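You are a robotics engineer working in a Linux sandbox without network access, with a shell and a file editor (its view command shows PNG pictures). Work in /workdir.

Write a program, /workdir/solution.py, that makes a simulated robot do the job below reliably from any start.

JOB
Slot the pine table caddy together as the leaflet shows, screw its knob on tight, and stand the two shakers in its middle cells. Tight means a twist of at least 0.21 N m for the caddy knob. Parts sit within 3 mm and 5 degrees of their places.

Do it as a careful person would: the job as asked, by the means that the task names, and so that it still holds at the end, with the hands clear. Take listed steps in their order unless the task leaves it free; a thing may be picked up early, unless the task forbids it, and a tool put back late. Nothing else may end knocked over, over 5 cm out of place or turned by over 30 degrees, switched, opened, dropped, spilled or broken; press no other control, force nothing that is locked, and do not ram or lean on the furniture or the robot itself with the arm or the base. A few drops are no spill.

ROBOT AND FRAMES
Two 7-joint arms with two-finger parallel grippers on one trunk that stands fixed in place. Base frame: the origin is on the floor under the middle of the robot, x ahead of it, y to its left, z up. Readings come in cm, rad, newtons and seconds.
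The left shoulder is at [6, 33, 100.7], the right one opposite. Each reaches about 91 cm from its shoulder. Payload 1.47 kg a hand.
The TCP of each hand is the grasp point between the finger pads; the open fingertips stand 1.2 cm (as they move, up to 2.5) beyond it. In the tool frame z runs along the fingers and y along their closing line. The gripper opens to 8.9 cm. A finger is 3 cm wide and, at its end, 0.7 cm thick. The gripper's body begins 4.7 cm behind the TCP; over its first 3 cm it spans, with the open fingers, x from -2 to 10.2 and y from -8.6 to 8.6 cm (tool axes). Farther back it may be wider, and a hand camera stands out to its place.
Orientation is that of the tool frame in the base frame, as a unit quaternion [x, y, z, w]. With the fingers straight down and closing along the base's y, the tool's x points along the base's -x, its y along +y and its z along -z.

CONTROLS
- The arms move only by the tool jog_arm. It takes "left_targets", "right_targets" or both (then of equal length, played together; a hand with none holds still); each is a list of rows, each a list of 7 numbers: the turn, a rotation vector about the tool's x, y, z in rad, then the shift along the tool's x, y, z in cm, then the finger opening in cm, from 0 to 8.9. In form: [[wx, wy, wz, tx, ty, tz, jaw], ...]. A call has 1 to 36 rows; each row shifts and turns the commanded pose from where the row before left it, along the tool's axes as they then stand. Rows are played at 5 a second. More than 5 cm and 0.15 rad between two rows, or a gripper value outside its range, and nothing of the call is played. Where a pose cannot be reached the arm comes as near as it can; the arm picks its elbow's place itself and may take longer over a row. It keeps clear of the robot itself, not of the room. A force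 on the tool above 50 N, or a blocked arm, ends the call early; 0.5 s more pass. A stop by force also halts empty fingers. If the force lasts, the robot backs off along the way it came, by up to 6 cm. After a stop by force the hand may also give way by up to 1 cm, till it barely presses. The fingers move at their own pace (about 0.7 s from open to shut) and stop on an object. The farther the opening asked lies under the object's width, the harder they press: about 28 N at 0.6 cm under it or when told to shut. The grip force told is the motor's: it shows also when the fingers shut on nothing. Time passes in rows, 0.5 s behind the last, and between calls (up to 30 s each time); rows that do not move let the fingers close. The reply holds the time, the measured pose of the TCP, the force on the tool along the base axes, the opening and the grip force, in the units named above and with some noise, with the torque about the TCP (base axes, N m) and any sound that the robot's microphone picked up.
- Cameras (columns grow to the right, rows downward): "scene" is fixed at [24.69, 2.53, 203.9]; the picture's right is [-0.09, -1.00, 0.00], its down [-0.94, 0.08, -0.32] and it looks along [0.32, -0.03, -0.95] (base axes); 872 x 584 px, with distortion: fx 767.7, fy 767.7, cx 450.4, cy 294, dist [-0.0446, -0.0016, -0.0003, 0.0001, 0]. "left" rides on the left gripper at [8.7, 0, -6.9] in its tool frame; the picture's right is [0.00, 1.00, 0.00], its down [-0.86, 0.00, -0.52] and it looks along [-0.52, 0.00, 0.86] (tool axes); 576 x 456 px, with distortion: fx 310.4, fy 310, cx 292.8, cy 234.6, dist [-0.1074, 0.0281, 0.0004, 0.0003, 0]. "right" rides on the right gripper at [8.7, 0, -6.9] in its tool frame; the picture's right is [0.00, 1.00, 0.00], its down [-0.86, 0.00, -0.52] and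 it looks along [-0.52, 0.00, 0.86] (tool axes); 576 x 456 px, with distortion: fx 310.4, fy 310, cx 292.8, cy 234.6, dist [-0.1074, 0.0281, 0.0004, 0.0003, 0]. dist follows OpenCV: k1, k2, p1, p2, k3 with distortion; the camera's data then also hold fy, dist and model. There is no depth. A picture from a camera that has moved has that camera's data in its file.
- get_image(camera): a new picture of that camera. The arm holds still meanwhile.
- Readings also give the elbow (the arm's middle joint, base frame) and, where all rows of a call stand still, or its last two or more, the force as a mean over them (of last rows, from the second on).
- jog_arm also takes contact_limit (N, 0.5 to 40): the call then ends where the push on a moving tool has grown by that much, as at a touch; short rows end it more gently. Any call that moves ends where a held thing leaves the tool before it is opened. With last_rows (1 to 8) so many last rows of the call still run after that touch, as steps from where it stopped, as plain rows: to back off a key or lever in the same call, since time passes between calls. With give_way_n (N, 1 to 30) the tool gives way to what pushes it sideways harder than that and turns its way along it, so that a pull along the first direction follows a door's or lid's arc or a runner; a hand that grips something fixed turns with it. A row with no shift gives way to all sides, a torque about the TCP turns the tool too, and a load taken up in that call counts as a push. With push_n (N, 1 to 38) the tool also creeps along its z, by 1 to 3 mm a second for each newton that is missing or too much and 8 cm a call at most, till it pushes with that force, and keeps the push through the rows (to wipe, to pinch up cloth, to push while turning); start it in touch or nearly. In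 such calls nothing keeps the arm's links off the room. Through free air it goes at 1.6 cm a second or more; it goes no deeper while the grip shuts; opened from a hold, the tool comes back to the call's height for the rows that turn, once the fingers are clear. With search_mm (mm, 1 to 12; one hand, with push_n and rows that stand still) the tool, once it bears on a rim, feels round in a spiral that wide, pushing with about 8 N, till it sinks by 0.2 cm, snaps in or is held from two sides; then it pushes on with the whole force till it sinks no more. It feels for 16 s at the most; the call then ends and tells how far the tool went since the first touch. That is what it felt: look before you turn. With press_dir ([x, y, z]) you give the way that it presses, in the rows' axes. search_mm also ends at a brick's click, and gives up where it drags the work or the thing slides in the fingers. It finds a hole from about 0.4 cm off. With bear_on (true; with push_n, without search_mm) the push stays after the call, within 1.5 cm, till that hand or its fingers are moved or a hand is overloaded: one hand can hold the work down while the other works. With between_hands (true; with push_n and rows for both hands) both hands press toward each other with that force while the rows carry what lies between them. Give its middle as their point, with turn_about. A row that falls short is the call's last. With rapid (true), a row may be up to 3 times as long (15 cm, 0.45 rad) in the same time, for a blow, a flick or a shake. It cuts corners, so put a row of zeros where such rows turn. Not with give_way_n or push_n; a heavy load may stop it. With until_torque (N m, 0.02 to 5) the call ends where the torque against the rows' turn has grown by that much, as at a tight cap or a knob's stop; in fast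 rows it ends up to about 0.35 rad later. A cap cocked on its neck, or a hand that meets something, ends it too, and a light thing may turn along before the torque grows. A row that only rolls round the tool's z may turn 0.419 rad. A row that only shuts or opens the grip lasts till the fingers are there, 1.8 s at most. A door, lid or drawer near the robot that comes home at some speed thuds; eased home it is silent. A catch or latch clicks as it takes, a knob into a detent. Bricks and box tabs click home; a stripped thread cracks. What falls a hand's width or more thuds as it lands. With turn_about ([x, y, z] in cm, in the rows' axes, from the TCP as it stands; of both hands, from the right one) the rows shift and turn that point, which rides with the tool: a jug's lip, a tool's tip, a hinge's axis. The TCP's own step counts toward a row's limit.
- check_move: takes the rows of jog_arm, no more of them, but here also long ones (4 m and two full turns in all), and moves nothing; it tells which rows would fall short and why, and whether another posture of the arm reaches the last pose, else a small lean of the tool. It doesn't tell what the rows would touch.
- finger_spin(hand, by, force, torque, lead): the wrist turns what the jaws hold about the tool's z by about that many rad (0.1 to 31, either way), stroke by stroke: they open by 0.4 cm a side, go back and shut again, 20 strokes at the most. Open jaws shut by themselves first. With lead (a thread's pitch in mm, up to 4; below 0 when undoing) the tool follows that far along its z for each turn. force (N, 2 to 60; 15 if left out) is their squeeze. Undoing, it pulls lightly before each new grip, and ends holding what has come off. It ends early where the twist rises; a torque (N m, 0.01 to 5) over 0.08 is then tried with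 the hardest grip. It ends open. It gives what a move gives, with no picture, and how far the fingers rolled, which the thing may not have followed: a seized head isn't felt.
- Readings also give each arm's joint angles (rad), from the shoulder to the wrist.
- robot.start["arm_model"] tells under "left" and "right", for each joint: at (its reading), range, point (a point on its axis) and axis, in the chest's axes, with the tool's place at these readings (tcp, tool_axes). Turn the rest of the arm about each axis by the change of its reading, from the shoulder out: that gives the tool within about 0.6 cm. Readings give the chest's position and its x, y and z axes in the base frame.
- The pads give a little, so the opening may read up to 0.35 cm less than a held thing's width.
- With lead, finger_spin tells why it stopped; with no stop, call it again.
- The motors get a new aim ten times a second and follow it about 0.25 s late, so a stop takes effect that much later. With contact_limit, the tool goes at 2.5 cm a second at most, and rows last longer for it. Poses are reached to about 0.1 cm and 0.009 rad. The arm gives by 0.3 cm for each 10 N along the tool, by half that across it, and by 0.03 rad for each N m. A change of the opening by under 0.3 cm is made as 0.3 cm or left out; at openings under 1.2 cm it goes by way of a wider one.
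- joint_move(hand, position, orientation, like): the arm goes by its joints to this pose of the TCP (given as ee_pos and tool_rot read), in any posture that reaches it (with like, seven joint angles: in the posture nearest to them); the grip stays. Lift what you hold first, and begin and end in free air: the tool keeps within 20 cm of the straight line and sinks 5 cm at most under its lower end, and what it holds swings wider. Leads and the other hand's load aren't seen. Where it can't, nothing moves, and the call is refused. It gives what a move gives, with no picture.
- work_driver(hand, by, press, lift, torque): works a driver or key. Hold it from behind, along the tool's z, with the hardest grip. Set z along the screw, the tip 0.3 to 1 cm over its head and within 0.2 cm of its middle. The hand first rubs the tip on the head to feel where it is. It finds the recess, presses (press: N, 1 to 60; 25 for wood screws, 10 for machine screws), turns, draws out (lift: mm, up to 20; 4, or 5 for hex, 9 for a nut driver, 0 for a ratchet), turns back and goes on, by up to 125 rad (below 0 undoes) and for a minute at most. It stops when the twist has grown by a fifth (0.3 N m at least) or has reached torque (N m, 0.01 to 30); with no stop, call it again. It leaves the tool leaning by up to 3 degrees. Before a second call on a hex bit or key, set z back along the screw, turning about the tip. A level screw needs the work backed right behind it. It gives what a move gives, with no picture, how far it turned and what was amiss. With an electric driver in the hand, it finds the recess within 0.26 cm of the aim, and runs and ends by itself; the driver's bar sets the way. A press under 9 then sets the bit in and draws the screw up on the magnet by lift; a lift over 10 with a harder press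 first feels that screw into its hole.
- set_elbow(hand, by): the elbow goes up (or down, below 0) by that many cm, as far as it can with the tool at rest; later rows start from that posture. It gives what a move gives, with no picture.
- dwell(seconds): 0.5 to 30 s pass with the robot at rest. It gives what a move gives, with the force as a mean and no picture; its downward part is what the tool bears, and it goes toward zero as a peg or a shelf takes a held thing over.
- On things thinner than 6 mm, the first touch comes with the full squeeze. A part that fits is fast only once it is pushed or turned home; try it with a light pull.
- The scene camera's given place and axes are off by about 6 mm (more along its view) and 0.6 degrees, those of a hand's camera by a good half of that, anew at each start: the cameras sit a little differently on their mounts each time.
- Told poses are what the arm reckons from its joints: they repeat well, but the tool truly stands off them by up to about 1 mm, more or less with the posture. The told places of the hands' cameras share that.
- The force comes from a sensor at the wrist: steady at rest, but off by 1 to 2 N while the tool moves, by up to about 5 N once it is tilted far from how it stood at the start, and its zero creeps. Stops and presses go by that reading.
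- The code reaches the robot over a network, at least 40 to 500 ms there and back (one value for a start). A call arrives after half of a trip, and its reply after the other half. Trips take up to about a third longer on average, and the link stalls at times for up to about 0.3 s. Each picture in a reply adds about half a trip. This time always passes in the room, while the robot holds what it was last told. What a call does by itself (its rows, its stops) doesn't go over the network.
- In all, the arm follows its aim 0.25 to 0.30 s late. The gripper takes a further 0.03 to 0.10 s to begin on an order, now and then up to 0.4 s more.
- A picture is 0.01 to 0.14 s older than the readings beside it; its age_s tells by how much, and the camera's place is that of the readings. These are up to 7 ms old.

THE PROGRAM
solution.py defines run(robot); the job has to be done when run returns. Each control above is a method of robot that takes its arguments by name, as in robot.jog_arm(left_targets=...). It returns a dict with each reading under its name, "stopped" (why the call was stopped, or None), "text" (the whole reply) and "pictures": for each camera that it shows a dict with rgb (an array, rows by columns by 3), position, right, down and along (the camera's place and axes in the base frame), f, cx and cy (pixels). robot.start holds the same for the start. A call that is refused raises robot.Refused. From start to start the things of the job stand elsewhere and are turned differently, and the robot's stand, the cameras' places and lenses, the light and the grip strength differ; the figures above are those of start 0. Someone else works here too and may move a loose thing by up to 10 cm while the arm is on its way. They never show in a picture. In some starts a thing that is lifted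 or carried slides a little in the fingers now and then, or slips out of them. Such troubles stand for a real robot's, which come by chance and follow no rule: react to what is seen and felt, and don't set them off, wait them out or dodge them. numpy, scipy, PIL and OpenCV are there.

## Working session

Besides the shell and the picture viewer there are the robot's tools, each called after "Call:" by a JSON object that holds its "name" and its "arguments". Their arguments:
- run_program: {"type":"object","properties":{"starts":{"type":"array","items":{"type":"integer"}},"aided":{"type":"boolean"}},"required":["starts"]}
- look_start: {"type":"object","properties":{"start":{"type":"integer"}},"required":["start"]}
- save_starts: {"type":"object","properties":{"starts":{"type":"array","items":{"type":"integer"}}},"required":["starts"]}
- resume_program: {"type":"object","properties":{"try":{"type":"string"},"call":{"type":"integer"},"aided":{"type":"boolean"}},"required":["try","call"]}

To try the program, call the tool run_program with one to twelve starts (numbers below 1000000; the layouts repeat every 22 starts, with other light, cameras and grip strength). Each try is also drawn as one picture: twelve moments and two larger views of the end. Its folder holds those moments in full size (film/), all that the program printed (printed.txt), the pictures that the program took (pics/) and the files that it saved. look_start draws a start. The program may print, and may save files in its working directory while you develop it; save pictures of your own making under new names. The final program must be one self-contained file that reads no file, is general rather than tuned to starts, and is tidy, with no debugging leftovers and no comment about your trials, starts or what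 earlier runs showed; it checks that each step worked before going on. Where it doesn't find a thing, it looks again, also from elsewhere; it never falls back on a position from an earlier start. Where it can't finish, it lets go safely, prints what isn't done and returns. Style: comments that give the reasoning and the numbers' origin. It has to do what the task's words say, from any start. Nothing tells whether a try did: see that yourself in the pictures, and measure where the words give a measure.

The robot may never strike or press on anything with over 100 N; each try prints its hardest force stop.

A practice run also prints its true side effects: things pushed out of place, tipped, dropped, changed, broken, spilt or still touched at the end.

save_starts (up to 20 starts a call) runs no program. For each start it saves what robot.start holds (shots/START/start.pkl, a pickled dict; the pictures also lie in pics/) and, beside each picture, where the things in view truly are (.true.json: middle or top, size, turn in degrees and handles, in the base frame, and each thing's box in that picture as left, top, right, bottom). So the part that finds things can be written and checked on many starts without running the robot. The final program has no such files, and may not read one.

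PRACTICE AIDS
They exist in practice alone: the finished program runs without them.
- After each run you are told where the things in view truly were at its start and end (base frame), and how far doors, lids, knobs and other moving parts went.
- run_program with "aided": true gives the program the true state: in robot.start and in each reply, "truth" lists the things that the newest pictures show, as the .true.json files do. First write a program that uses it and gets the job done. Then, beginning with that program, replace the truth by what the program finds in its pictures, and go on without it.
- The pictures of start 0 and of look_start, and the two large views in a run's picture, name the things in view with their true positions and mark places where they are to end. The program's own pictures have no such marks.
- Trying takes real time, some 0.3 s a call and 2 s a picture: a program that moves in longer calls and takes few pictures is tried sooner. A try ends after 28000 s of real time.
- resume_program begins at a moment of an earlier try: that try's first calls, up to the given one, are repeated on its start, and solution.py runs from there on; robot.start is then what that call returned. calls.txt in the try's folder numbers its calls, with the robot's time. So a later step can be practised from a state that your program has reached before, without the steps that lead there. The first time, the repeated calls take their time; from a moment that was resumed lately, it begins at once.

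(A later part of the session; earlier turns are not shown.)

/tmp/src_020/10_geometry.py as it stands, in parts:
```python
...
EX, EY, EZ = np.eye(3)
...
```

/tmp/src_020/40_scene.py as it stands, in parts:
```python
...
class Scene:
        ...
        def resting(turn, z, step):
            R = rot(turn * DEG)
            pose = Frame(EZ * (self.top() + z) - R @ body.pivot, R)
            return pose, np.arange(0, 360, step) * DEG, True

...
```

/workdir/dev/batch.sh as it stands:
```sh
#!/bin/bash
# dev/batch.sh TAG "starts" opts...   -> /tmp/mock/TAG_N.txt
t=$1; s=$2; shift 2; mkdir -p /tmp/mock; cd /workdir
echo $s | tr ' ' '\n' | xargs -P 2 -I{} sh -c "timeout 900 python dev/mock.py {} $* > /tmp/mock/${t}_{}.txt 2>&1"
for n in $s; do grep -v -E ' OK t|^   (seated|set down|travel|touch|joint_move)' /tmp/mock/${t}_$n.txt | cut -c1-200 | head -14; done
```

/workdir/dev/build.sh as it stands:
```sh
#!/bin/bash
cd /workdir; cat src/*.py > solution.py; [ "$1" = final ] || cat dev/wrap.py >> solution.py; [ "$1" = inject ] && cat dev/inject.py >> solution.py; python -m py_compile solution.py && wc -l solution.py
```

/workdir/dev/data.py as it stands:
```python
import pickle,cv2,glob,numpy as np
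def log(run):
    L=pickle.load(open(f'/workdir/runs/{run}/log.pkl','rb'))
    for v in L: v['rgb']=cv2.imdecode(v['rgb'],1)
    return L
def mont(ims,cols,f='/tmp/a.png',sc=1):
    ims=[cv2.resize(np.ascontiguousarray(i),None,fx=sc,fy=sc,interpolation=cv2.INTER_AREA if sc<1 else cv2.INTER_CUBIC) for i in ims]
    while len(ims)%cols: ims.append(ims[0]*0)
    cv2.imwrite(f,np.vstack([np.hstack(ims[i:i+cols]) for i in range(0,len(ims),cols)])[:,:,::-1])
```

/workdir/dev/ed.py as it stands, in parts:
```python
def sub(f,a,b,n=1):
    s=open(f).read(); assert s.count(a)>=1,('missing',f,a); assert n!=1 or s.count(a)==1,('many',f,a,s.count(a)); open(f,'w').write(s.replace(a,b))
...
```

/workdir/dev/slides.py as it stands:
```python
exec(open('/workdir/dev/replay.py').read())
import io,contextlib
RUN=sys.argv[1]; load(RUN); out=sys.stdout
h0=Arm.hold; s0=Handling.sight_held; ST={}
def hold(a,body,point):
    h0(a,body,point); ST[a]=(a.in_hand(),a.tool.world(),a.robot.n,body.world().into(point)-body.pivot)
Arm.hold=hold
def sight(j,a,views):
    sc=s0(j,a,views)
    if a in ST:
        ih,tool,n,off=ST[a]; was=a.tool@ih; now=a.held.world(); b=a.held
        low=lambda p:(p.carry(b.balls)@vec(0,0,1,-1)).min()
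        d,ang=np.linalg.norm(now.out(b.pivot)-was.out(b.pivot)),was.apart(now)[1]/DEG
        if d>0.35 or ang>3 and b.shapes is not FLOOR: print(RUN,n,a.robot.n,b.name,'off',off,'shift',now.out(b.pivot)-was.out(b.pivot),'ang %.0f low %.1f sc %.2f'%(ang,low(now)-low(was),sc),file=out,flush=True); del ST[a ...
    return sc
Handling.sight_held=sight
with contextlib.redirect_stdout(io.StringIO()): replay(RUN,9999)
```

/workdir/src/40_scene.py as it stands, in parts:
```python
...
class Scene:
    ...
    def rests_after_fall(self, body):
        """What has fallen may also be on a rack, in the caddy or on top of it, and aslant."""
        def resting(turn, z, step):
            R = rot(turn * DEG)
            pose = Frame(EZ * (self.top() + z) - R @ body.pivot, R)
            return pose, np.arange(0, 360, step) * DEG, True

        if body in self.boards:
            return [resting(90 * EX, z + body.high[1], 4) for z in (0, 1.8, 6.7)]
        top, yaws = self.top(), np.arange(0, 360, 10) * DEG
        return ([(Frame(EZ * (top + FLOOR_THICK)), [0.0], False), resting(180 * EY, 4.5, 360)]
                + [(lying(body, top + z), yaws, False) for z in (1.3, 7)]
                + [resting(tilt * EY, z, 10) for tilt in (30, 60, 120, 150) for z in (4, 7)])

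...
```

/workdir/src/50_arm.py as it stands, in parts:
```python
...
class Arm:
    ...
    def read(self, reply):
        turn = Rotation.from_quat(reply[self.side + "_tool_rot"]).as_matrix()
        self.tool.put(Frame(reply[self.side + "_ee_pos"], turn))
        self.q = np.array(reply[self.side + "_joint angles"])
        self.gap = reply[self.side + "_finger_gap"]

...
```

```bash
cd /workdir; pkill -f slides.py; cat dev/finds.py; cat dev/ed.py; cat dev/inject.py; cat dev/wrap.py; cat runs/020_start89/printed.txt | tail -40 | cut -c1-220
```

```text
"""python dev/finds.py RUN:call ... : find the dropped thing in the logged pictures after a real drop"""
exec(open('/workdir/dev/replay.py').read())
for a in [a for a in sys.argv[1:] if ':' in a]:
    RUN,n=a.split(':'); n=int(n)
    if not os.path.exists(f'/tmp/st_{RUN}_{n+1}.pkl'): print(a,'no state'); continue
    job,R=state(RUN,n+1); s=job.scene; P=[p for p,_ in pics(R,n,n+30)][:4]; views=[view_at(job,R,p) for p in P]
    b=[x for x in bodies_of(s) if x not in s.known][0]; s.missed[b]=[b.middle()]; m0=b.middle()
    for x in (s.floor,s.long_rack,s.short_rack):
        if x is not b: job.sees(x,views[:2])
    if 'v' in sys.argv:
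        nov=s.novelty
        def novelty(b,p): v=nov(b,p); print('   ',b.middle(),'lean %.0f e %.2f nov %.2f unl %.2f'%(lean(b)/DEG,s.scores[b][0],v,s.unlikely(b)),b.tipped); return v
        s.novelty=novelty
    t0=time.time(); sc=s.find(b,views,True)
    ts=[t for p in P for t in (lambda x:x if isinstance(x,list) else sum([v if isinstance(v,list) else v.get('things',[]) for v in x.values()],[]))(R.L[p][2]['truth']) if (b.name.split()[-1] if is_turned(b) else b.name) in t['name']]
    t=min(ts,key=lambda t:norm(b.middle()-t['centre'])) if ts else None
    print(a,b.name,'lost',m0.round(0),'rank %.2f'%sc,'at',b.middle(),'lean %.0f'%(lean(b)/DEG),'true',t and (t['centre'],t['tilt']),'cpu %.0f'%(time.time()-t0),flush=True)
def sub(f,a,b,n=1):
    s=open(f).read(); assert s.count(a)>=1,('missing',f,a); assert n!=1 or s.count(a)==1,('many',f,a,s.count(a)); open(f,'w').write(s.replace(a,b))
def cut(f,a,b,new):
    s=open(f).read(); assert s.count(a)==1,('cut',f,a,s.count(a)); i=s.index(a); j=s.index(b,i+1) if b else len(s); open(f,'w').write(s[:i]+new+s[j:])
G,P,V,S,A,C,H,J=['/workdir/src/'+x for x in ('10_geometry.py','20_parts.py','30_vision.py','40_scene.py','50_arm.py','60_crew.py','70_handling.py','80_job.py')]; M='/workdir/dev/mock.py'


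# ---- DEV: injected drops
_play=Arm.play; _hold=Arm.hold; _INJ={'steps':None,'k':0,'left':None}
_att0=Job.attempt
def _attempt(self,name,step):
    if _INJ['steps'] is None:
        rob=self.arms[0].robot; rng=_INJ['rng']=np.random.default_rng(int(np.asarray(rob.start['pictures']['scene']['rgb']).sum()))
        _INJ['steps']=[int(rng.integers(2,9))]*(rng.random()<PB)+[9]*(rng.random()<PK)+[int(rng.integers(11,13))]*(rng.random()<PS); print('INJECT',_INJ['steps'])
    _INJ['k']=[n for n,_ in self.steps()].index(name); return _att0(self,name,step)
Job.attempt=_attempt
def _hold2(self,body,point):
    _hold(self,body,point)
    if _INJ['k'] in _INJ['steps']: _INJ['steps'].remove(_INJ['k']); _INJ['left']=int(_INJ['rng'].integers(8,24))
Arm.hold=_hold2
def _play2(self,rows,**o):
    if self.held and _INJ['left'] is not None and not o:
        if len(rows)<=_INJ['left']: _INJ['left']-=len(rows)
        else:
            n=_INJ['left']; _INJ['left']=None
            R=[[*map(float,r),0.0 if i<n else min(self.gap+1.2,8.9)] for i,r in enumerate([*rows,np.zeros(6)][:n+2])]
            self.robot.jog_arm(**{self.side+'_targets':R}); self.robot.dwell(seconds=0.5)
            return self.call('jog_arm',**{self.side+'_targets':[[0.0]*7]*4})
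    return _play(self,rows,**o)
Arm.play=_play2
PB,PK,PS=0.7,0.5,0.3


# ---- DEV LOGGING
import pickle as _pk, traceback as _tb, time as _time, builtins as _bi
CAP=1300
class _Log:
    def __init__(s, robot):
        s.r=robot; s.start=robot.start; s.Refused=robot.Refused; s.L=[('start',{},s.pack(robot.start))]; s.f=open('trace.txt','w'); s.t=0
    def pack(s,d):
        d=dict(d); d['pictures']={k:dict(p,rgb=cv2.imencode('.png',np.asarray(p['rgb']))[1]) for k,p in (d.get('pictures') or {}).items()}; return d
    def note(s,*a): _bi.print(len(s.L)-1,'t%.0f'%s.t,*a,file=s.f,flush=True)
    def __getattr__(s,name):
        def call(**k):
            if s.t>CAP: raise SystemError('CAP')
            who='>'.join(f.name for f in _tb.extract_stack()[:-1] if f.name not in ('run','_run','attempt','call','play','<module>','<listcomp>') and 'solution' in f.filename)
            try: r=getattr(s.r,name)(**k)
            except s.Refused as e:
                s.L.append((name,k,str(e))); s.note(name,'REFUSED',e); raise
            s.L.append((name,k,s.pack(r if name=='get_image' else dict(r,pictures=None)))); s.t=r.get('time',s.t)
            h=k.get('hand') or k.get('camera') or ('left' if 'left_targets' in k else 'right')
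            if name=='get_image': s.note('pic',h[0],who); return r
            f=lambda v:' '.join('%.2f'%x for x in v)
            s.note(name[:3],h[0],who,{a:b for a,b in k.items() if a in('contact_limit','until_torque','push_n')} or '','p',f(r[h+'_ee_pos']),'g',r[h+'_finger_gap'],'F',f(r[h+'_wrist_force']),'Tz',r[h+'_torque'][2],'q',f(r[h+'_joint angles']),'STOP '+r['stopped'][:50] if r['stopped'] else '',*[l for l in r['text'].split('\n') if 'sound' in l.lower() or 'heard' in l.lower()])
            return r
        return call
_run=run
def run(robot):
    global print
    R=_Log(robot)
    def print(*a): _bi.print(len(R.L)-1,*a); R.note('PRINT',*a)
    att=Job.attempt
    def attempt(self,name,step):
        ok=att(self,name,step); R.note('==',name,ok); return ok
    Job.attempt=attempt
    try: _run(R)
    except Exception: _bi.print(_tb.format_exc()[-1500:])
    finally:
        _pk.dump(R.L,open('log.pkl','wb')); _bi.print('time',R.t,'calls',len(R.L))
0 INJECT [8, 9]
178 slot in the middle rail: the middle rail slipped out of the fingers
214 slot in the middle rail: the middle rail is nowhere to be seen
230 slot in the middle rail: the middle rail is nowhere to be seen
304 put the knob on the post: the knob slipped out of the fingers
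405 stand shaker 1 in its cell: there is no way to put the shaker aside
422 stand shaker 1 in its cell: there is no free way for the left hand
426 stand shaker 1 in its cell: there is no way to put the shaker aside
430 stand shaker 1 in its cell: there is no way to put the shaker aside
434 stand shaker 1 in its cell: there is no way to put the shaker aside
438 stand shaker 1 in its cell: there is no way to put the shaker aside
442 stand shaker 1 in its cell: there is no way to put the shaker aside
450 Not done: stand shaker 1 in its cell; stand shaker 2 in its cell
time 1067.7 calls 451
```

```bash
cd /workdir; cat dev/mock.py
```

```text
"""offline mock: python dev/mock.py START [slip=N] [move=name] [slide=N] [pics=1] [upto=k] [v=1]"""
import sys,glob,json,pickle,time,os
os.environ['OMP_NUM_THREADS']=os.environ['OPENBLAS_NUM_THREADS']='1'
for f in sorted(glob.glob('/workdir/src/[1-9]*.py')): exec(compile(open(f).read(),f,'exec'))
cv2.setNumThreads(1); np.set_printoptions(precision=2,suppress=True,linewidth=170)
OPT=dict(a.split('=') for a in sys.argv[2:] if '=' in a)
COL={'caddy floor':(205,133,66),'side rail':(200,140,75),'cross board':(215,183,128),'middle rail':(140,76,40),'cutting board':(150,186,158),'long rack':(200,200,200),'short rack':(200,200,200),'hand':(35,35,38)}
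def convex(shape,name):
    if isinstance(shape,Prism): return [(n,o,shape.low,shape.high,COL[name]) for n,o in shape.solids]
    out=[]; c=circle(20)
    for h0,h1,r0,r1 in zip(shape.h,shape.h[1:],shape.r,shape.r[1:]):
        if h1-h0<.05: continue
        k=(r1-r0)/(h1-h0); n=np.c_[c,np.full(20,-k)]; o=np.full(20,r0-k*h0); s=norm(n,axis=1); r=max(r0,r1,.4*(name=='middle rail'))
        if name=='middle rail': n,o,s,h1=np.c_[c,np.zeros(20)],np.full(20,.4),np.ones(20),h1+.005
        col={'knob':(200,150,35) if h1<2 else (130,70,42),'salt shaker':(235,235,235) if h1<8.1 else (150,150,152),'pepper shaker':(45,45,42) if h1<8.1 else (150,150,152),'middle rail':(40,25,15)}.get(name,(170,170,170))
        out.append((np.vstack([n/s[:,None],EZ,-EZ]),np.r_[o/s,h1,-h0],vec(-r,-r,h0),vec(r,r,h1),col))
    return out
def inside(b,p):
    p=b.world().into(p); return np.any([((p@n.T-o)<0).all(1) for s in b.shapes for n,o,*_ in convex(s,b.name)],0)
exec(open('/workdir/dev/phys.py').read())
class Refused(Exception): pass
class Mock:
    Refused=Refused
    def __init__(s,n):
        s.start=pickle.load(open(f'/workdir/shots/{n%22}/start.pkl','rb')); s.rng=rng=np.random.default_rng(n); T={}
        for f in glob.glob(f'/workdir/shots/{n%22}/pics/*.true.json')+glob.glob(f'/workdir/shots/{n%22+22}/pics/*scene.true.json'):
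            for t in json.load(open(f))['things']: T.setdefault(t['name'],t)
        W=s.W=Scene(); W.shakers[0].name,W.shakers[1].name='salt shaker','pepper shaker'; m=T['middle rail']; R=spin(wrap(m['yaw']*DEG,np.pi)); W.mat.put(Frame(np.r_[m['centre'][:2],74.7]-R@vec(0,32,0),R))
        W.long_rack.put(W.mat@Frame((0,26,0))); W.short_rack.put(W.mat@Frame((5.5,-25.2,0)))
        t=T['caddy floor']; W.floor.put(Frame((*t['centre'][:2],74.7),spin(t['yaw']*DEG)))
        W.known=[W.mat,W.floor,W.long_rack,W.short_rack,*W.boards]
        for b,nm in ((W.knob,'caddy knob'),(W.shakers[0],'salt shaker'),(W.shakers[1],'pepper shaker')):
            t=T[nm]; c=np.array(t['centre'])
            if t['tilt']<5: b.put(Frame(c-EZ*4.8))
            else:
                y=t['yaw']*DEG
                if t['tilt']>95 and (W.support(c+spin(y)@EX*3)>W.support(c-spin(y)@EX*3)): y+=np.pi
                elif t['tilt']<95 and (n//22+n)%2: y+=np.pi
                b.put(Frame(c*[1,1,0],spin(y))@lying(b,74.7)); W.lay(b)
            W.known.append(b)
        s.A={h:Arm(s,h) for h in ('left','right')}; s.t=0; s.calls=0; s.lifts=0; s.turned=0; s.warned={}; s.npic=0; s.slip=None
        for a in s.A.values():
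            a.cmd=a.tool.world(); a.fix=a.links(a.q)[0].inverse()@a.tool; a.err=Frame(rng.normal(0,.3,3),rot(rng.normal(0,.005,3))); a.bias=rng.normal(0,.03,3); a.B=rng.normal(0,.04,(3,7)); a.true=Frame(a.tool.t,a.tool.R); a.body=None
        p=s.start['pictures']['left']; s.K={k:p[k] for k in ('f','fy','cx','cy','dist')}
        u,v=np.meshgrid(np.arange(576.),np.arange(456.)); K=np.array([[p['f'],0,p['cx']],[0,p['fy'],p['cy']],[0,0,1]])
        xy=cv2.undistortPoints(np.stack([u,v],-1).reshape(-1,1,2),K,np.array(p['dist'])).reshape(456,576,2); s.rays=np.dstack([xy,u*0+1]).astype('f4')
        s.cam=Frame((8.67,0,-6.99),np.array([EY,(-.856,0,-.5169),(-.5169,0,.856)]).T); s.cache={}
    def warn(s,k,m):
        if s.calls>s.warned.get(k,-9)+1: print('   !! call',s.calls,k,m)
        s.warned[k]=s.calls
    def reply(s,stopped=None):
        s.calls+=1; s.t+=.8; d={'stopped':stopped,'time':s.t,'text':''}
        for h,a in s.A.items(): d.update({h+'_ee_pos':a.tool.t.tolist(),h+'_tool_rot':Rotation.from_matrix(a.tool.R).as_quat().tolist(),h+'_joint angles':a.q.tolist(),h+'_finger_gap':a.gap,h+'_wrist_force':[0,0,0],h+'_torque':[0,0,0]})
        return d
    def ik(s,a,pose,it=6):
        q=a.q.copy()
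        for i in range(it):
            now,ax,pt=a.links(q); J=np.c_[np.cross(ax,now.t-pt),ax].T; now=now@a.fix; e=np.r_[pose.t-now.t,30*rotvec(pose.R@now.R.T)]; J[3:]*=30
            if norm(e)<.01: break
            P=J.T@np.linalg.inv(J@J.T+.5*np.eye(6)); d=P@e
            q=np.clip(q+d*min(1,.3/max(abs(d).max(),1e-9)),*a.limits); q[3]=max(q[3],.45)
        s.setq(a,q)
    def setq(s,a,q): a.q=q; a.tool.put(a.links(q)[0]@a.fix); a.true.put(a.tool.moved(a.bias+a.B@np.sin(q)))
    def seats(s,b):
        F=FLOOR_THICK; P={'side rail':[((0,y,F-1),0) for y in (-6.8,6.8)],'cross board':[((x,0,F),np.pi/2) for x in CROSS_AT],'middle rail':[((0,0,F),0)],'knob':[((0,0,9.2-min(s.turned,37.7)/62.8),0)],'caddy floor':[]}.get(b.name,[((0,y,F),0) for y in (-3.55,3.55)])
        for t,y in P:
            seat=s.W.floor.world()@Frame(t,spin(y)); w=b.world(); e=(w.t-seat.t); L=0 if is_turned(b) else b.high[0]
            if w.R[:,0]@seat.R[:,0]<0: seat=seat@Frame(R=spin(np.pi))
            lat=max(abs(seat.into(w.out((x,0,0)))-(x,0,0))[:2].max() for x in (-L,L))
            if lat<(.8 if 'shaker' in b.name else .17) and lean(b)<6*DEG: return seat,lat,e[2]
    def contact(s,a):
        W=s.W; fam=W.family(a.body) if a.body else []
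        hb=a.true.carry(hand_balls(round(a.gap,1)))
        for b in W.besides(fam+[getattr(a,'fixed',None)]):
            d=(b.distance(hb[:,:3])-hb[:,3]).min()
            if d<-.1: return f'{a.side} hand in {b.name} {d:.2f}'
        if (hb[:,2]-hb[:,3]).min()<73.5: return 'hand in table'
        if a.body:
            st=s.seats(a.body)
            if st: return 'seated' if st[2]<0 else None
            lb=a.body.world().carry(a.body.balls)
            if is_turned(a.body) and stands(a.body): lb=a.body.world().carry(np.vstack([a.body.balls[2:],np.c_[circle(8),np.zeros((8,2))]]))
            for b in W.besides(fam):
                d=(b.distance(lb[:,:3])-lb[:,3]).min()
                if d<(-.25 if 'rack' in b.name else -.03): return f'{a.body.name} in {b.name} {d:.2f}'
            if (lb[:,2]-lb[:,3]).min()<73.47: return 'load in table'
    def fall(s,b,slip=False):
        W=s.W; st=s.seats(b); w=b.world()
        if st and st[2]<(1.5 if not slip else .5):
            if not(b is W.knob and s.turned): print('   seated',b.name,'lateral %.2f high %.2f lean %.1f'%(st[1],st[2],lean(b)/DEG))
            b.put(Frame(np.r_[w.t[:2],st[0].t[2]]) if 'shaker' in b.name else st[0],W.floor); return
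        if slip and b is not W.floor:
            drop(W,b,s.vel+s.rng.normal(0,3,3),s.rng.normal(0,1,3)); m=W.mat.into(b.middle()); print('   fell to mat',m,'axes up',b.R[2]); b.fell=True
            if m[0]<-20 or m[0]>17: print('   !! off the table')
            return
        if is_turned(b) and not stands(b):
            b.put(Frame(np.r_[b.middle()[:2],0],spin(heading(w.R[:,2])))@lying(b,74.7)); W.lay(b); return
        if not is_turned(b) and b is not W.floor: print('   let fall',b.name); drop(W,b,np.zeros(3),s.rng.normal(0,.3,3)); return
        z=W.support(w.t) if b is not W.floor else 74.7; print('   set down',b.name,w.t,'drop %.2f lean %.1f'%(w.t[2]-z,lean(b)/DEG)); b.put(Frame(np.r_[w.t[:2],z],swing(w.R[:,2],EZ)@w.R))
    def fingers(s,a,jaw):
        if a.body or getattr(a,'fixed',None):
            if jaw>a.gap:
                s.slip=None
                b,a.body,a.fixed,a.gap=a.body,None,None,jaw; o=s.A['left' if a.side=='right' else 'right']
                if b and getattr(o,'fixed',None) is b: o.body,o.fixed,o.way=b,None,9; b.put(b.world(),o.true)
                elif b: s.fall(b)
            return
        if jaw<a.gap:
            ys=np.arange(-a.gap/2,a.gap/2,.02); tip=fingertip(max(jaw,2) if jaw else 2)
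            for b in s.W.known[1:]:
                if norm(b.middle()-a.true.t)>16: continue
                P=np.array([(x,y,tip-z) for x in (-1.3,0,1.3) for z in (.1,.6,1.2,2) for y in ys]) if not 'rack' in b.name else np.zeros((1,3))+99
                for dx in ((0,) if b is not s.W.floor else (0,.3,-.3,.6,-.6)):
                    y=P[inside(b,a.true.out(P+(dx,0,0))),1]
                    if len(y): break
                if len(y) and np.ptp(y)>jaw:
                    if np.ptp(y)>6.5 and jaw==0:
                        tip=fingertip(np.ptp(y)); 
                    a.gap=np.ptp(y); mid=(y.max()+y.min())/2
                    if abs(mid)>.25: print('   grasp off centre',b.name,round(mid,2))
                    if b.parent is s.W.floor and (not is_turned(b) or b is s.W.knob) or any(o.body is b for o in s.A.values()): a.fixed=b; return
                    b.put(b.world(),a.true); b.t[1]-=mid; a.body=b; s.lifts+=1; a.z0=a.true.t[2]; a.way=0
                    if str(s.lifts) in OPT.get('slip','').split(','): s.slip=float(OPT.get('after',12))
                    if OPT.get('slip','') and any(k in b.name for k in OPT['slip'].split(',')+['']*(OPT['slip']=='all')) and not hasattr(b,'fell'): s.slip=s.rng.uniform(4,45)
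                    if str(s.lifts) in OPT.get('slide','').split(',') or OPT.get('slide')=='all': a.slide=True
                    return
        a.gap=jaw
    def jog_arm(s,left_targets=None,right_targets=None,contact_limit=None,until_torque=None,push_n=None):
        a=s.A['left' if left_targets else 'right']; o=s.A['right' if left_targets else 'left']; rows=left_targets or right_targets; stop=None
        if not 1<=len(rows)<=36: raise Refused('rows')
        for r in rows:
            roll=abs(r[0])+abs(r[1])<1e-9
            if norm(r[:3])>(.419 if roll else .15) or norm(r[3:6])>5 or not 0<=r[6]<=8.9: raise Refused(f'row {np.array(r)}')
        if push_n and a.gap==0:
            t0=a.cmd.t.copy(); b=min(s.W.boards,key=lambda b:b.distance(a.true.out([2.4*EZ]))[0])
            for r in rows: a.cmd=a.cmd@Frame(r[3:6],rot(r[:3])); s.ik(a,a.cmd)
            b.put(b.world().moved((a.cmd.t-t0)*[1,1,0]+.05*EZ)); drop(s.W,b,np.zeros(3),np.zeros(3)); print('   DRAGGED',b.name,(a.cmd.t-t0)[:2].round(0),b.R[2]); return s.reply()
        for r in rows:
            r=np.array(r); s.fingers(a,r[6]); s.t+=.2; n=int(norm(r[3:6])/(.05 if contact_limit else 1.5))+1; c0=a.cmd; c1=c0@Frame(r[3:6],rot(r[:3]))
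            if getattr(a,'fixed',None) is s.W.knob and r[2]:
                s.turned+=r[2]; s.W.knob.t[2]=9.2-min(s.turned,37.7)/62.8; s.torque=max(0,s.turned-37.7)*.24
                if until_torque and s.torque>until_torque: s.turned+=r[2]*.5; stop='the torque grew by the amount asked'
            for k in range(1,n+1 if np.any(r[:6]) else 0):
                a.cmd=c0.toward(c1,k/n); s.ik(a,a.cmd); c=s.contact(a)
                if a.body: a.way+=norm(r[3:6])/n
                if a.body and getattr(a,'slide',0) and a.way>10:
                    a.slide=False; a.body.put(a.true@(Frame((.1,0,.3),rot(EY*5*DEG)) if is_turned(a.body) else Frame(a.true.R.T@EZ*-s.rng.uniform(.3,1.5),rot(EY*s.rng.uniform(-6,6)*DEG*(a.body is not s.W.floor))))@a.true.inverse()@a.body.world(),a.true); print('   SLIDE',a.body.name)
                if a.body and s.slip and a.way>s.slip:
                    s.vel=(c1.t-c0.t)/.2; b,a.body,a.gap,s.slip=a.body,None,0,None; print('   SLIP',b.name); s.fall(b,True); stop='the held thing left the tool'; break
                if c and contact_limit: stop='the force on the tool changed by as much as was asked'; OPT.get('v') and print('   touch',c); break
                if c and not(c=='seated' or a.body and a.way<1): s.warn('HIT',c)
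                d=between(a.balls(),o.balls())
                if d<.5: s.warn('ARMS',d)
                for b in s.W.known:
                    if b.name==OPT.get('move','').replace('_',' ') and norm(b.middle()-a.true.t)<15:
                        OPT['move']=''; t=b.t.copy()
                        for _ in range(99):
                            b.t=t+spin(s.rng.uniform(0,7))@EX*s.rng.uniform(4,10)
                            if s.W.clearance(b.carry(b.balls),s.W.family(b)+[s.W.mat])>.5 and s.W.clearance(b.carry(b.balls),s.W.family(b))>-.7 and s.W.support(b.middle())==s.W.support(b.middle()-b.t+t): break
                        print('   MOVED',b.name,b.t-t)
            if stop: a.cmd=a.tool.world(); break
        if not a.at(a.cmd): s.warn('SHORT',(a.side,a.tool.apart(a.cmd),a.q)); a.cmd=a.tool.world(); stop='fell short'
        return s.reply(stop)
    def joint_move(s,hand,position,orientation,like=None):
        a=s.A[hand]; a.cmd=Frame(position,Rotation.from_quat(orientation).as_matrix())
        if like is None: raise Refused('no like')
        q0=a.q.copy(); p0=a.tool.t.copy()
        for u in np.linspace(0,1,15):
            s.setq(a,q0+u*(like-q0)); c=s.contact(a); c and s.warn('HIT jm',c); d=between(*[x.balls() for x in s.A.values()]); d<.5 and s.warn('ARMS jm',d)
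            v=a.tool.t-p0; w=unit(a.cmd.t-p0); dev=norm(v-w*np.clip(v@w,0,norm(a.cmd.t-p0)))
            if dev>20 or a.tool.t[2]<min(p0[2],a.cmd.t[2])-5: s.warn('JM path',(dev,a.tool.t))
        s.jm=getattr(s,'jm',0)+1
        s.setq(a,np.array(like)); s.ik(a,a.cmd,20); s.t+=3; OPT.get('v') and print('   joint_move',hand); return s.reply()
    def dwell(s,seconds): s.t+=seconds; return s.reply()
    def get_image(s,camera):
        a=s.A[camera]; C=a.true@s.cam@a.err; told=a.tool@s.cam
        pic=dict(s.K,position=told.t,right=told.R[:,0],down=told.R[:,1],along=told.R[:,2],rgb=np.zeros((456,576,3))); V=View.__new__(View); V.focal=vec(s.K['f'],s.K['fy']); V.centre=vec(s.K['cx'],s.K['cy']); V.dist=s.K['dist']; V.camera=lambda:C
        img=np.zeros((456,576,3),'f4')+(170,131,82); Z=np.full((456,576),1e9,'f4'); light=unit(vec(-.35,.5,1))
        for b in s.W.known+[Body('hand',hand_shapes(round(x.gap,1)),x.true.t,x.true.R) for x in s.A.values()]:
            w=b.world(); eye=w.into(C.t); M=(w.R.T@C.R).astype('f4')
            for sh in b.shapes:
                if id(sh) not in s.cache: s.cache[id(sh),b.name]=s.cache.get((id(sh),b.name)) or convex(sh,b.name)
                for n,o,lo,hi,col in s.cache[id(sh),b.name]:
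                    P=w.out(np.array(list(itertools.product(*[np.linspace(x,y,4) for x,y in zip(lo,hi)])))); P=P[C.into(P)[:,2]>.3]
                    if not len(P): continue
                    uv=V.project(P); (u0,v0),(u1,v1)=np.clip(uv.min(0)-4,0,(576,456)).astype(int),np.clip(uv.max(0)+5,0,(576,456)).astype(int)
                    if u1<=u0 or v1<=v0: continue
                    ray=s.rays[v0:v1,u0:u1]; room=o-n@eye; enter=np.zeros(ray.shape[:2],'f4'); leave=enter+1e8; k=np.zeros(enter.shape,'u1')
                    for j,(nn,rm) in enumerate(zip((n@M).astype('f4'),room.astype('f4'))):
                        rate=ray@nn+1e-9; t=rm/rate; up=(rate<0)&(t>enter); enter[up]=t[up]; k[up]=j; np.minimum(leave,t,out=leave,where=rate>0)
                    hit=(enter<leave)&(enter>0)&(enter<Z[v0:v1,u0:u1]); c=(.6+.4*(n@w.R.T@light))[k[hit]][:,None]*col
                    if b is s.W.floor and sh is b.shapes[0]:
                        p=np.abs(eye+(ray[hit]@M.T)*enter[hit][:,None]); c[(abs(p[:,0]-6.8)<1.525)&(abs(p[:,1]-6.8)<.475)]=(45,28,15)
                    Z[v0:v1,u0:u1][hit]=enter[hit]; img[v0:v1,u0:u1][hit]=c
        pic['rgb']=np.clip(cv2.GaussianBlur(img,(0,0),.7)+s.rng.standard_normal(img.shape,'f4')*2,0,255).astype('u1'); s.npic+=1
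        if OPT.get('pics'): os.makedirs('/tmp/mp',exist_ok=True); cv2.imwrite('/tmp/mp/%03d_%s.png'%(s.calls,camera),pic['rgb'][...,::-1])
        s.reply(); s.t-=.4; return {'pictures':{camera:pic}}
def main():
    if OPT.get('sol'):
        G={}; exec(compile(open('/workdir/solution.py').read(),'solution.py','exec'),G); os.chdir('/tmp'); return G['run'](Mock(int(sys.argv[1])))
    n=int(sys.argv[1]); M=Mock(n); t0=time.time(); job=Job(M)
    if OPT.get('v'):
        tr=job.travel
        def travel(arm,goal,jaw=None): print('   travel',M.calls,arm.side,goal.t,'twist %.0f tilt %.0f'%(arm.twist(goal)/DEG,angle_between(goal.R[:,2],-EZ)/DEG),arm.held and arm.held.name); tr(arm,goal,jaw)
        job.travel=travel
    for k,(name,step) in enumerate(job.steps()[:int(OPT.get('upto',99))]):
        ok=job.attempt(name,step); print(n,name,'OK' if ok else 'FAILED','t %.0f calls %d pics %d cpu %.0f'%(M.t,M.calls,M.npic,time.time()-t0),job.site.world().t if k==1 and ok else '',flush=True)
        if not ok: break
    job.finish(); print(n,'END torque %.2f'%getattr(M,'torque',0),'t %.0f jm %d'%(M.t,M.jm),'in caddy',len(M.W.family(M.W.floor))-1,[M.W.floor.into(b.world().t) for b in M.W.shakers])
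if __name__=='__main__': main()
```

```bash
cd /workdir; python - <<'E'
exec(open('dev/ed.py').read())
sub(S,'''            return [resting(90 * EX, z + body.high[1], 4) for z in (0, 1.8, 6.7)]
''','''            flat = [resting(90 * EX, z + body.high[1], 4) for z in (0, 1.8, 6.7)]
            return flat + [resting(0 * EX, 7 + body.pivot[2], 4)]
''')
E
ls /tmp/st_* | head -40; cat dev/replay.py; (timeout 500 python dev/finds.py 020_start89:178 2>&1 | tail -5)
```

```text
/tmp/st_017_start25_107.pkl
/tmp/st_017_start25_229.pkl
/tmp/st_017_start36_71.pkl
/tmp/st_017_start36_72.pkl
/tmp/st_017_start39_46.pkl
/tmp/st_018_start44_67.pkl
/tmp/st_018_start45_97.pkl
/tmp/st_018_start47_193.pkl
/tmp/st_018_start47_248.pkl
/tmp/st_018_start47_379.pkl
/tmp/st_018_start47_381.pkl
/tmp/st_018_start48_161.pkl
/tmp/st_018_start48_249.pkl
/tmp/st_018_start48_294.pkl
/tmp/st_018_start50_254.pkl
/tmp/st_018_start50_88.pkl
/tmp/st_018_start51_162.pkl
/tmp/st_018_start51_256.pkl
/tmp/st_018_start51_388.pkl
/tmp/st_018_start52_142.pkl
/tmp/st_018_start52_149.pkl
/tmp/st_018_start57_306.pkl
/tmp/st_018_start57_544.pkl
/tmp/st_018_start57_87.pkl
/tmp/st_018_start62_207.pkl
/tmp/st_018_start62_358.pkl
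/tmp/st_019_start67_327.pkl
/tmp/st_019_start69_127.pkl
/tmp/st_020_start83_142.pkl
/tmp/st_020_start89_406.pkl
"""exec this; job,R=replay('016_start0',upto) runs the *current or logged* program on logged replies till call `upto` is asked for"""
import sys,glob,pickle,os,time
os.environ['OMP_NUM_THREADS']=os.environ['OPENBLAS_NUM_THREADS']='1'
sys.path.insert(0,'/workdir/dev')
from data import mont
class Stop(BaseException): pass
class Rep:
    class Refused(Exception): pass
    def __init__(s,run,upto):
        s.L=pickle.load(open(glob.glob(f'/workdir/runs/{run}/log.pkl')[0],'rb')); s.n=0; s.upto=upto; s.start=s.un(s.L[0][2]); s.truth={}; s.dumps={}
    def un(s,d):
        import cv2
        d=dict(d); d['pictures']={k:dict(p,rgb=cv2.imdecode(p['rgb'],1)) for k,p in d['pictures'].items()}; return d
    def __getattr__(s,name):
        def call(**k):
            if s.n+1>=min(s.upto,len(s.L)) or s.L[s.n+1][0]!=name:
                f=sys._getframe(); s.stack={}
                while f: s.stack.setdefault(f.f_code.co_name,dict(f.f_locals)); f=f.f_back
                print('stop at',s.n+1,name); raise Stop
            if s.n+1 in s.dumps: s.dumps[s.n+1]()
            s.n+=1; r=s.L[s.n][2]
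            if isinstance(r,str): raise s.Refused(r)
            if name=='get_image': s.seen=r.get('truth')
            return s.un(r)
        return call
def load(run=None):
    if run: exec(compile(open(f'/workdir/runs/{run}/solution.py').read().replace('# ---- DEV LOGGING','_=r"""').replace("_bi.print('time',R.t,'calls',len(R.L))",'"""'),'sol','exec'),globals())
    else:
        for f in sorted(glob.glob('/workdir/src/[1-9]*.py')): exec(compile(open(f).read(),f,'exec'),globals())
    np.set_printoptions(precision=2,suppress=True,linewidth=170); cv2.setNumThreads(1)
def replay(run,upto,hook=None):
    R=Rep(run,upto); job=Job(R)
    if hook: hook(job,R)
    try:
        for st in job.steps():
            if not job.attempt(*st): break
    except Stop: pass
    return job,R
def overlay(V,bodies,others=(),sc=1.5):
    im=cv2.resize(V.rgb.astype('u1'),None,fx=sc,fy=sc,interpolation=cv2.INTER_CUBIC)
    e=Edges(V,bodies,others,4); a=e.agreement()
    for (u,v),x in zip(e.uv,a): cv2.circle(im,(int(((u+.5)*sc-.5)*16),int(((v+.5)*sc-.5)*16)),14,(0,0,255) if x>.4 else (255,0,255),-1,cv2.LINE_AA,4)
    return im
def true(R,name,near=None,n=None):
    n=n or R.n
    while n>0:
        r=R.L[n][2]
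        if R.L[n][0]=='get_image':
            ts=r.get('truth') or []; ts=ts if isinstance(ts,list) else sum([v if isinstance(v,list) else v.get('things',[]) for v in ts.values()],[])
            ts=[t for t in ts if name in t['name']]
            if ts: return min(ts,key=lambda t:0 if near is None else norm(np.array(t['centre'])-near))
        n-=1
def bodies_of(s): return [s.mat,s.floor,s.long_rack,s.short_rack,*s.boards,s.knob,*s.shakers]
def state(RUN,upto):
    """job (current src code) in the state the logged program had when it asked for call `upto`; cached"""
    f=f'/tmp/st_{RUN}_{upto}.pkl'
    if not os.path.exists(f):
        load(RUN); job,R=replay(RUN,upto); dump(job,f)
    return restore(RUN,upto,f)
def dump(job,f):
        B=bodies_of(job.scene); par=B+[a.pinch for a in job.arms]
        pickle.dump(([(b.world().t,b.world().R,par.index(b.parent) if b.parent else None,b.home and (b.home.t,b.home.R),b.play,b.tipped,b in job.scene.known) for b in B],[(a.mount.t,a.mount.R,a.pinch.t,a.pinch.R,a.held and B.index(a.held),a.jaw) for a in job.arms],job.site and (job.site.world().t,job.site.world().R)),open(f,'wb'))
def restore(RUN,upto,f):
    load(); R=Rep(RUN,99999); job=Job(R); R.n=upto-1; B=bodies_of(job.scene); par=B+[a.pinch for a in job.arms]; bs,arms,site=pickle.load(open(f,'rb')); sync(job,R,upto-1)
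    for a,(t,Rm,pt,pR,h,jaw) in zip(job.arms,arms): a.mount.put(Frame(t,Rm)); a.pinch.t,a.pinch.R=pt,pR; a.held=h and B[h]; a.jaw=a.jaw_sent=jaw; a.taken_at=a.tool.world()
    for b,(t,Rm,p,home,play,tip,kn) in zip(B,bs): b.put(Frame(t,Rm),None if p is None else par[p]); b.home=home and Frame(*home); b.play=play; b.tipped=tip
    job.scene.known=[b for b,x in zip(B,bs) if x[-1]]
    if site: job.site=Body('site',CADDY,*site)
    return job,R
def sync(job,R,n):
    while R.L[n][0]=='get_image' or isinstance(R.L[n][2],str): n-=1
    for a in job.arms: a.read(R.L[n][2])
def view_at(job,R,n):
    sync(job,R,n); R.n=n-1; return job.arms[R.L[n][1]['camera']=='right'].look()
def pics(R,a,b): return [(n,R.L[n][1]['camera'][0]) for n in range(a,min(b,len(R.L))) if R.L[n][0]=='get_image']
020_start89:178 no state
```

```bash
cd /workdir; dev/batch.sh a "1 17" slide=all
```

```text
   SLIDE knob
   SLIDE caddy floor
   SLIDE side rail
   SLIDE side rail
   SLIDE cross board
   SLIDE cross board
   SLIDE cross board
   SLIDE cross board
   SLIDE middle rail
   SLIDE knob
   SLIDE salt shaker
   SLIDE pepper shaker
   SLIDE pepper shaker
1 END torque 0.31 t 642 jm 8 in caddy 10 [array([ 0.01, -3.58,  1.4 ]), array([0.  , 3.56, 1.4 ])]
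   SLIDE salt shaker
   SLIDE knob
   SLIDE caddy floor
   SLIDE side rail
   SLIDE side rail
   SLIDE cross board
   SLIDE cross board
   SLIDE cross board
   SLIDE cross board
   SLIDE middle rail
   SLIDE knob
   SLIDE salt shaker
   SLIDE pepper shaker
17 END torque 0.31 t 650 jm 11 in caddy 10 [array([0.  , 3.54, 1.4 ]), array([ 0.01, -3.57,  1.4 ])]
```

```bash
cd /workdir; dev/build.sh inject; rm -rf /tmp/src_021; cp -r src /tmp/src_021; (nohup dev/batch.sh b "0 2 3 4 5 6 7 8 9 10 11 12 13 14 15 16 18 19 20 21" > /tmp/b.txt 2>&1 &) ; sleep 560; grep -h END /tmp/mock/b_*.txt | cut -c1-150; grep -h -E '!!|Trace|FAILED' /tmp/mock/b_*.txt | head -20
```

```text
2996 solution.py
0 END torque 0.31 t 627 jm 10 in caddy 10 [array([0.01, 3.56, 1.4 ]), array([-0.01, -3.55,  1.4 ])]
10 END torque 0.32 t 627 jm 9 in caddy 10 [array([-0.01,  3.54,  1.4 ]), array([-0.01, -3.55,  1.4 ])]
11 END torque 0.31 t 606 jm 12 in caddy 10 [array([ 0.01, -3.55,  1.4 ]), array([-0.02,  3.56,  1.4 ])]
12 END torque 0.31 t 610 jm 8 in caddy 10 [array([0.  , 3.57, 1.4 ]), array([ 0.02, -3.55,  1.4 ])]
13 END torque 0.31 t 645 jm 10 in caddy 10 [array([0.01, 3.55, 1.4 ]), array([ 0.01, -3.56,  1.4 ])]
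14 END torque 0.31 t 583 jm 9 in caddy 10 [array([-0.  ,  3.58,  1.4 ]), array([ 0.01, -3.53,  1.4 ])]
2 END torque 0.31 t 658 jm 10 in caddy 10 [array([ 0.01, -3.57,  1.4 ]), array([-0.  ,  3.56,  1.4 ])]
3 END torque 0.32 t 617 jm 11 in caddy 10 [array([0.  , 3.57, 1.4 ]), array([-0.  , -3.56,  1.4 ])]
4 END torque 0.31 t 642 jm 8 in caddy 10 [array([-0.01,  3.58,  1.4 ]), array([ 0.  , -3.56,  1.4 ])]
5 END torque 0.31 t 638 jm 9 in caddy 10 [array([-0.  , -3.56,  1.4 ]), array([-0.01,  3.56,  1.4 ])]
6 END torque 0.31 t 622 jm 8 in caddy 10 [array([-0.  ,  3.57,  1.4 ]), array([-0.  , -3.56,  1.4 ])]
7 END torque 0.31 t 635 jm 10 in caddy 10 [array([-0.01,  3.55,  1.4 ]), array([-0.01, -3.55,  1.4 ])]
8 END torque 0.32 t 594 jm 7 in caddy 10 [array([-0.01,  3.58,  1.4 ]), array([ 0.  , -3.56,  1.4 ])]
9 END torque 0.31 t 640 jm 9 in caddy 10 [array([-0.01, -3.58,  1.4 ]), array([-0.02,  3.53,  1.4 ])]
```

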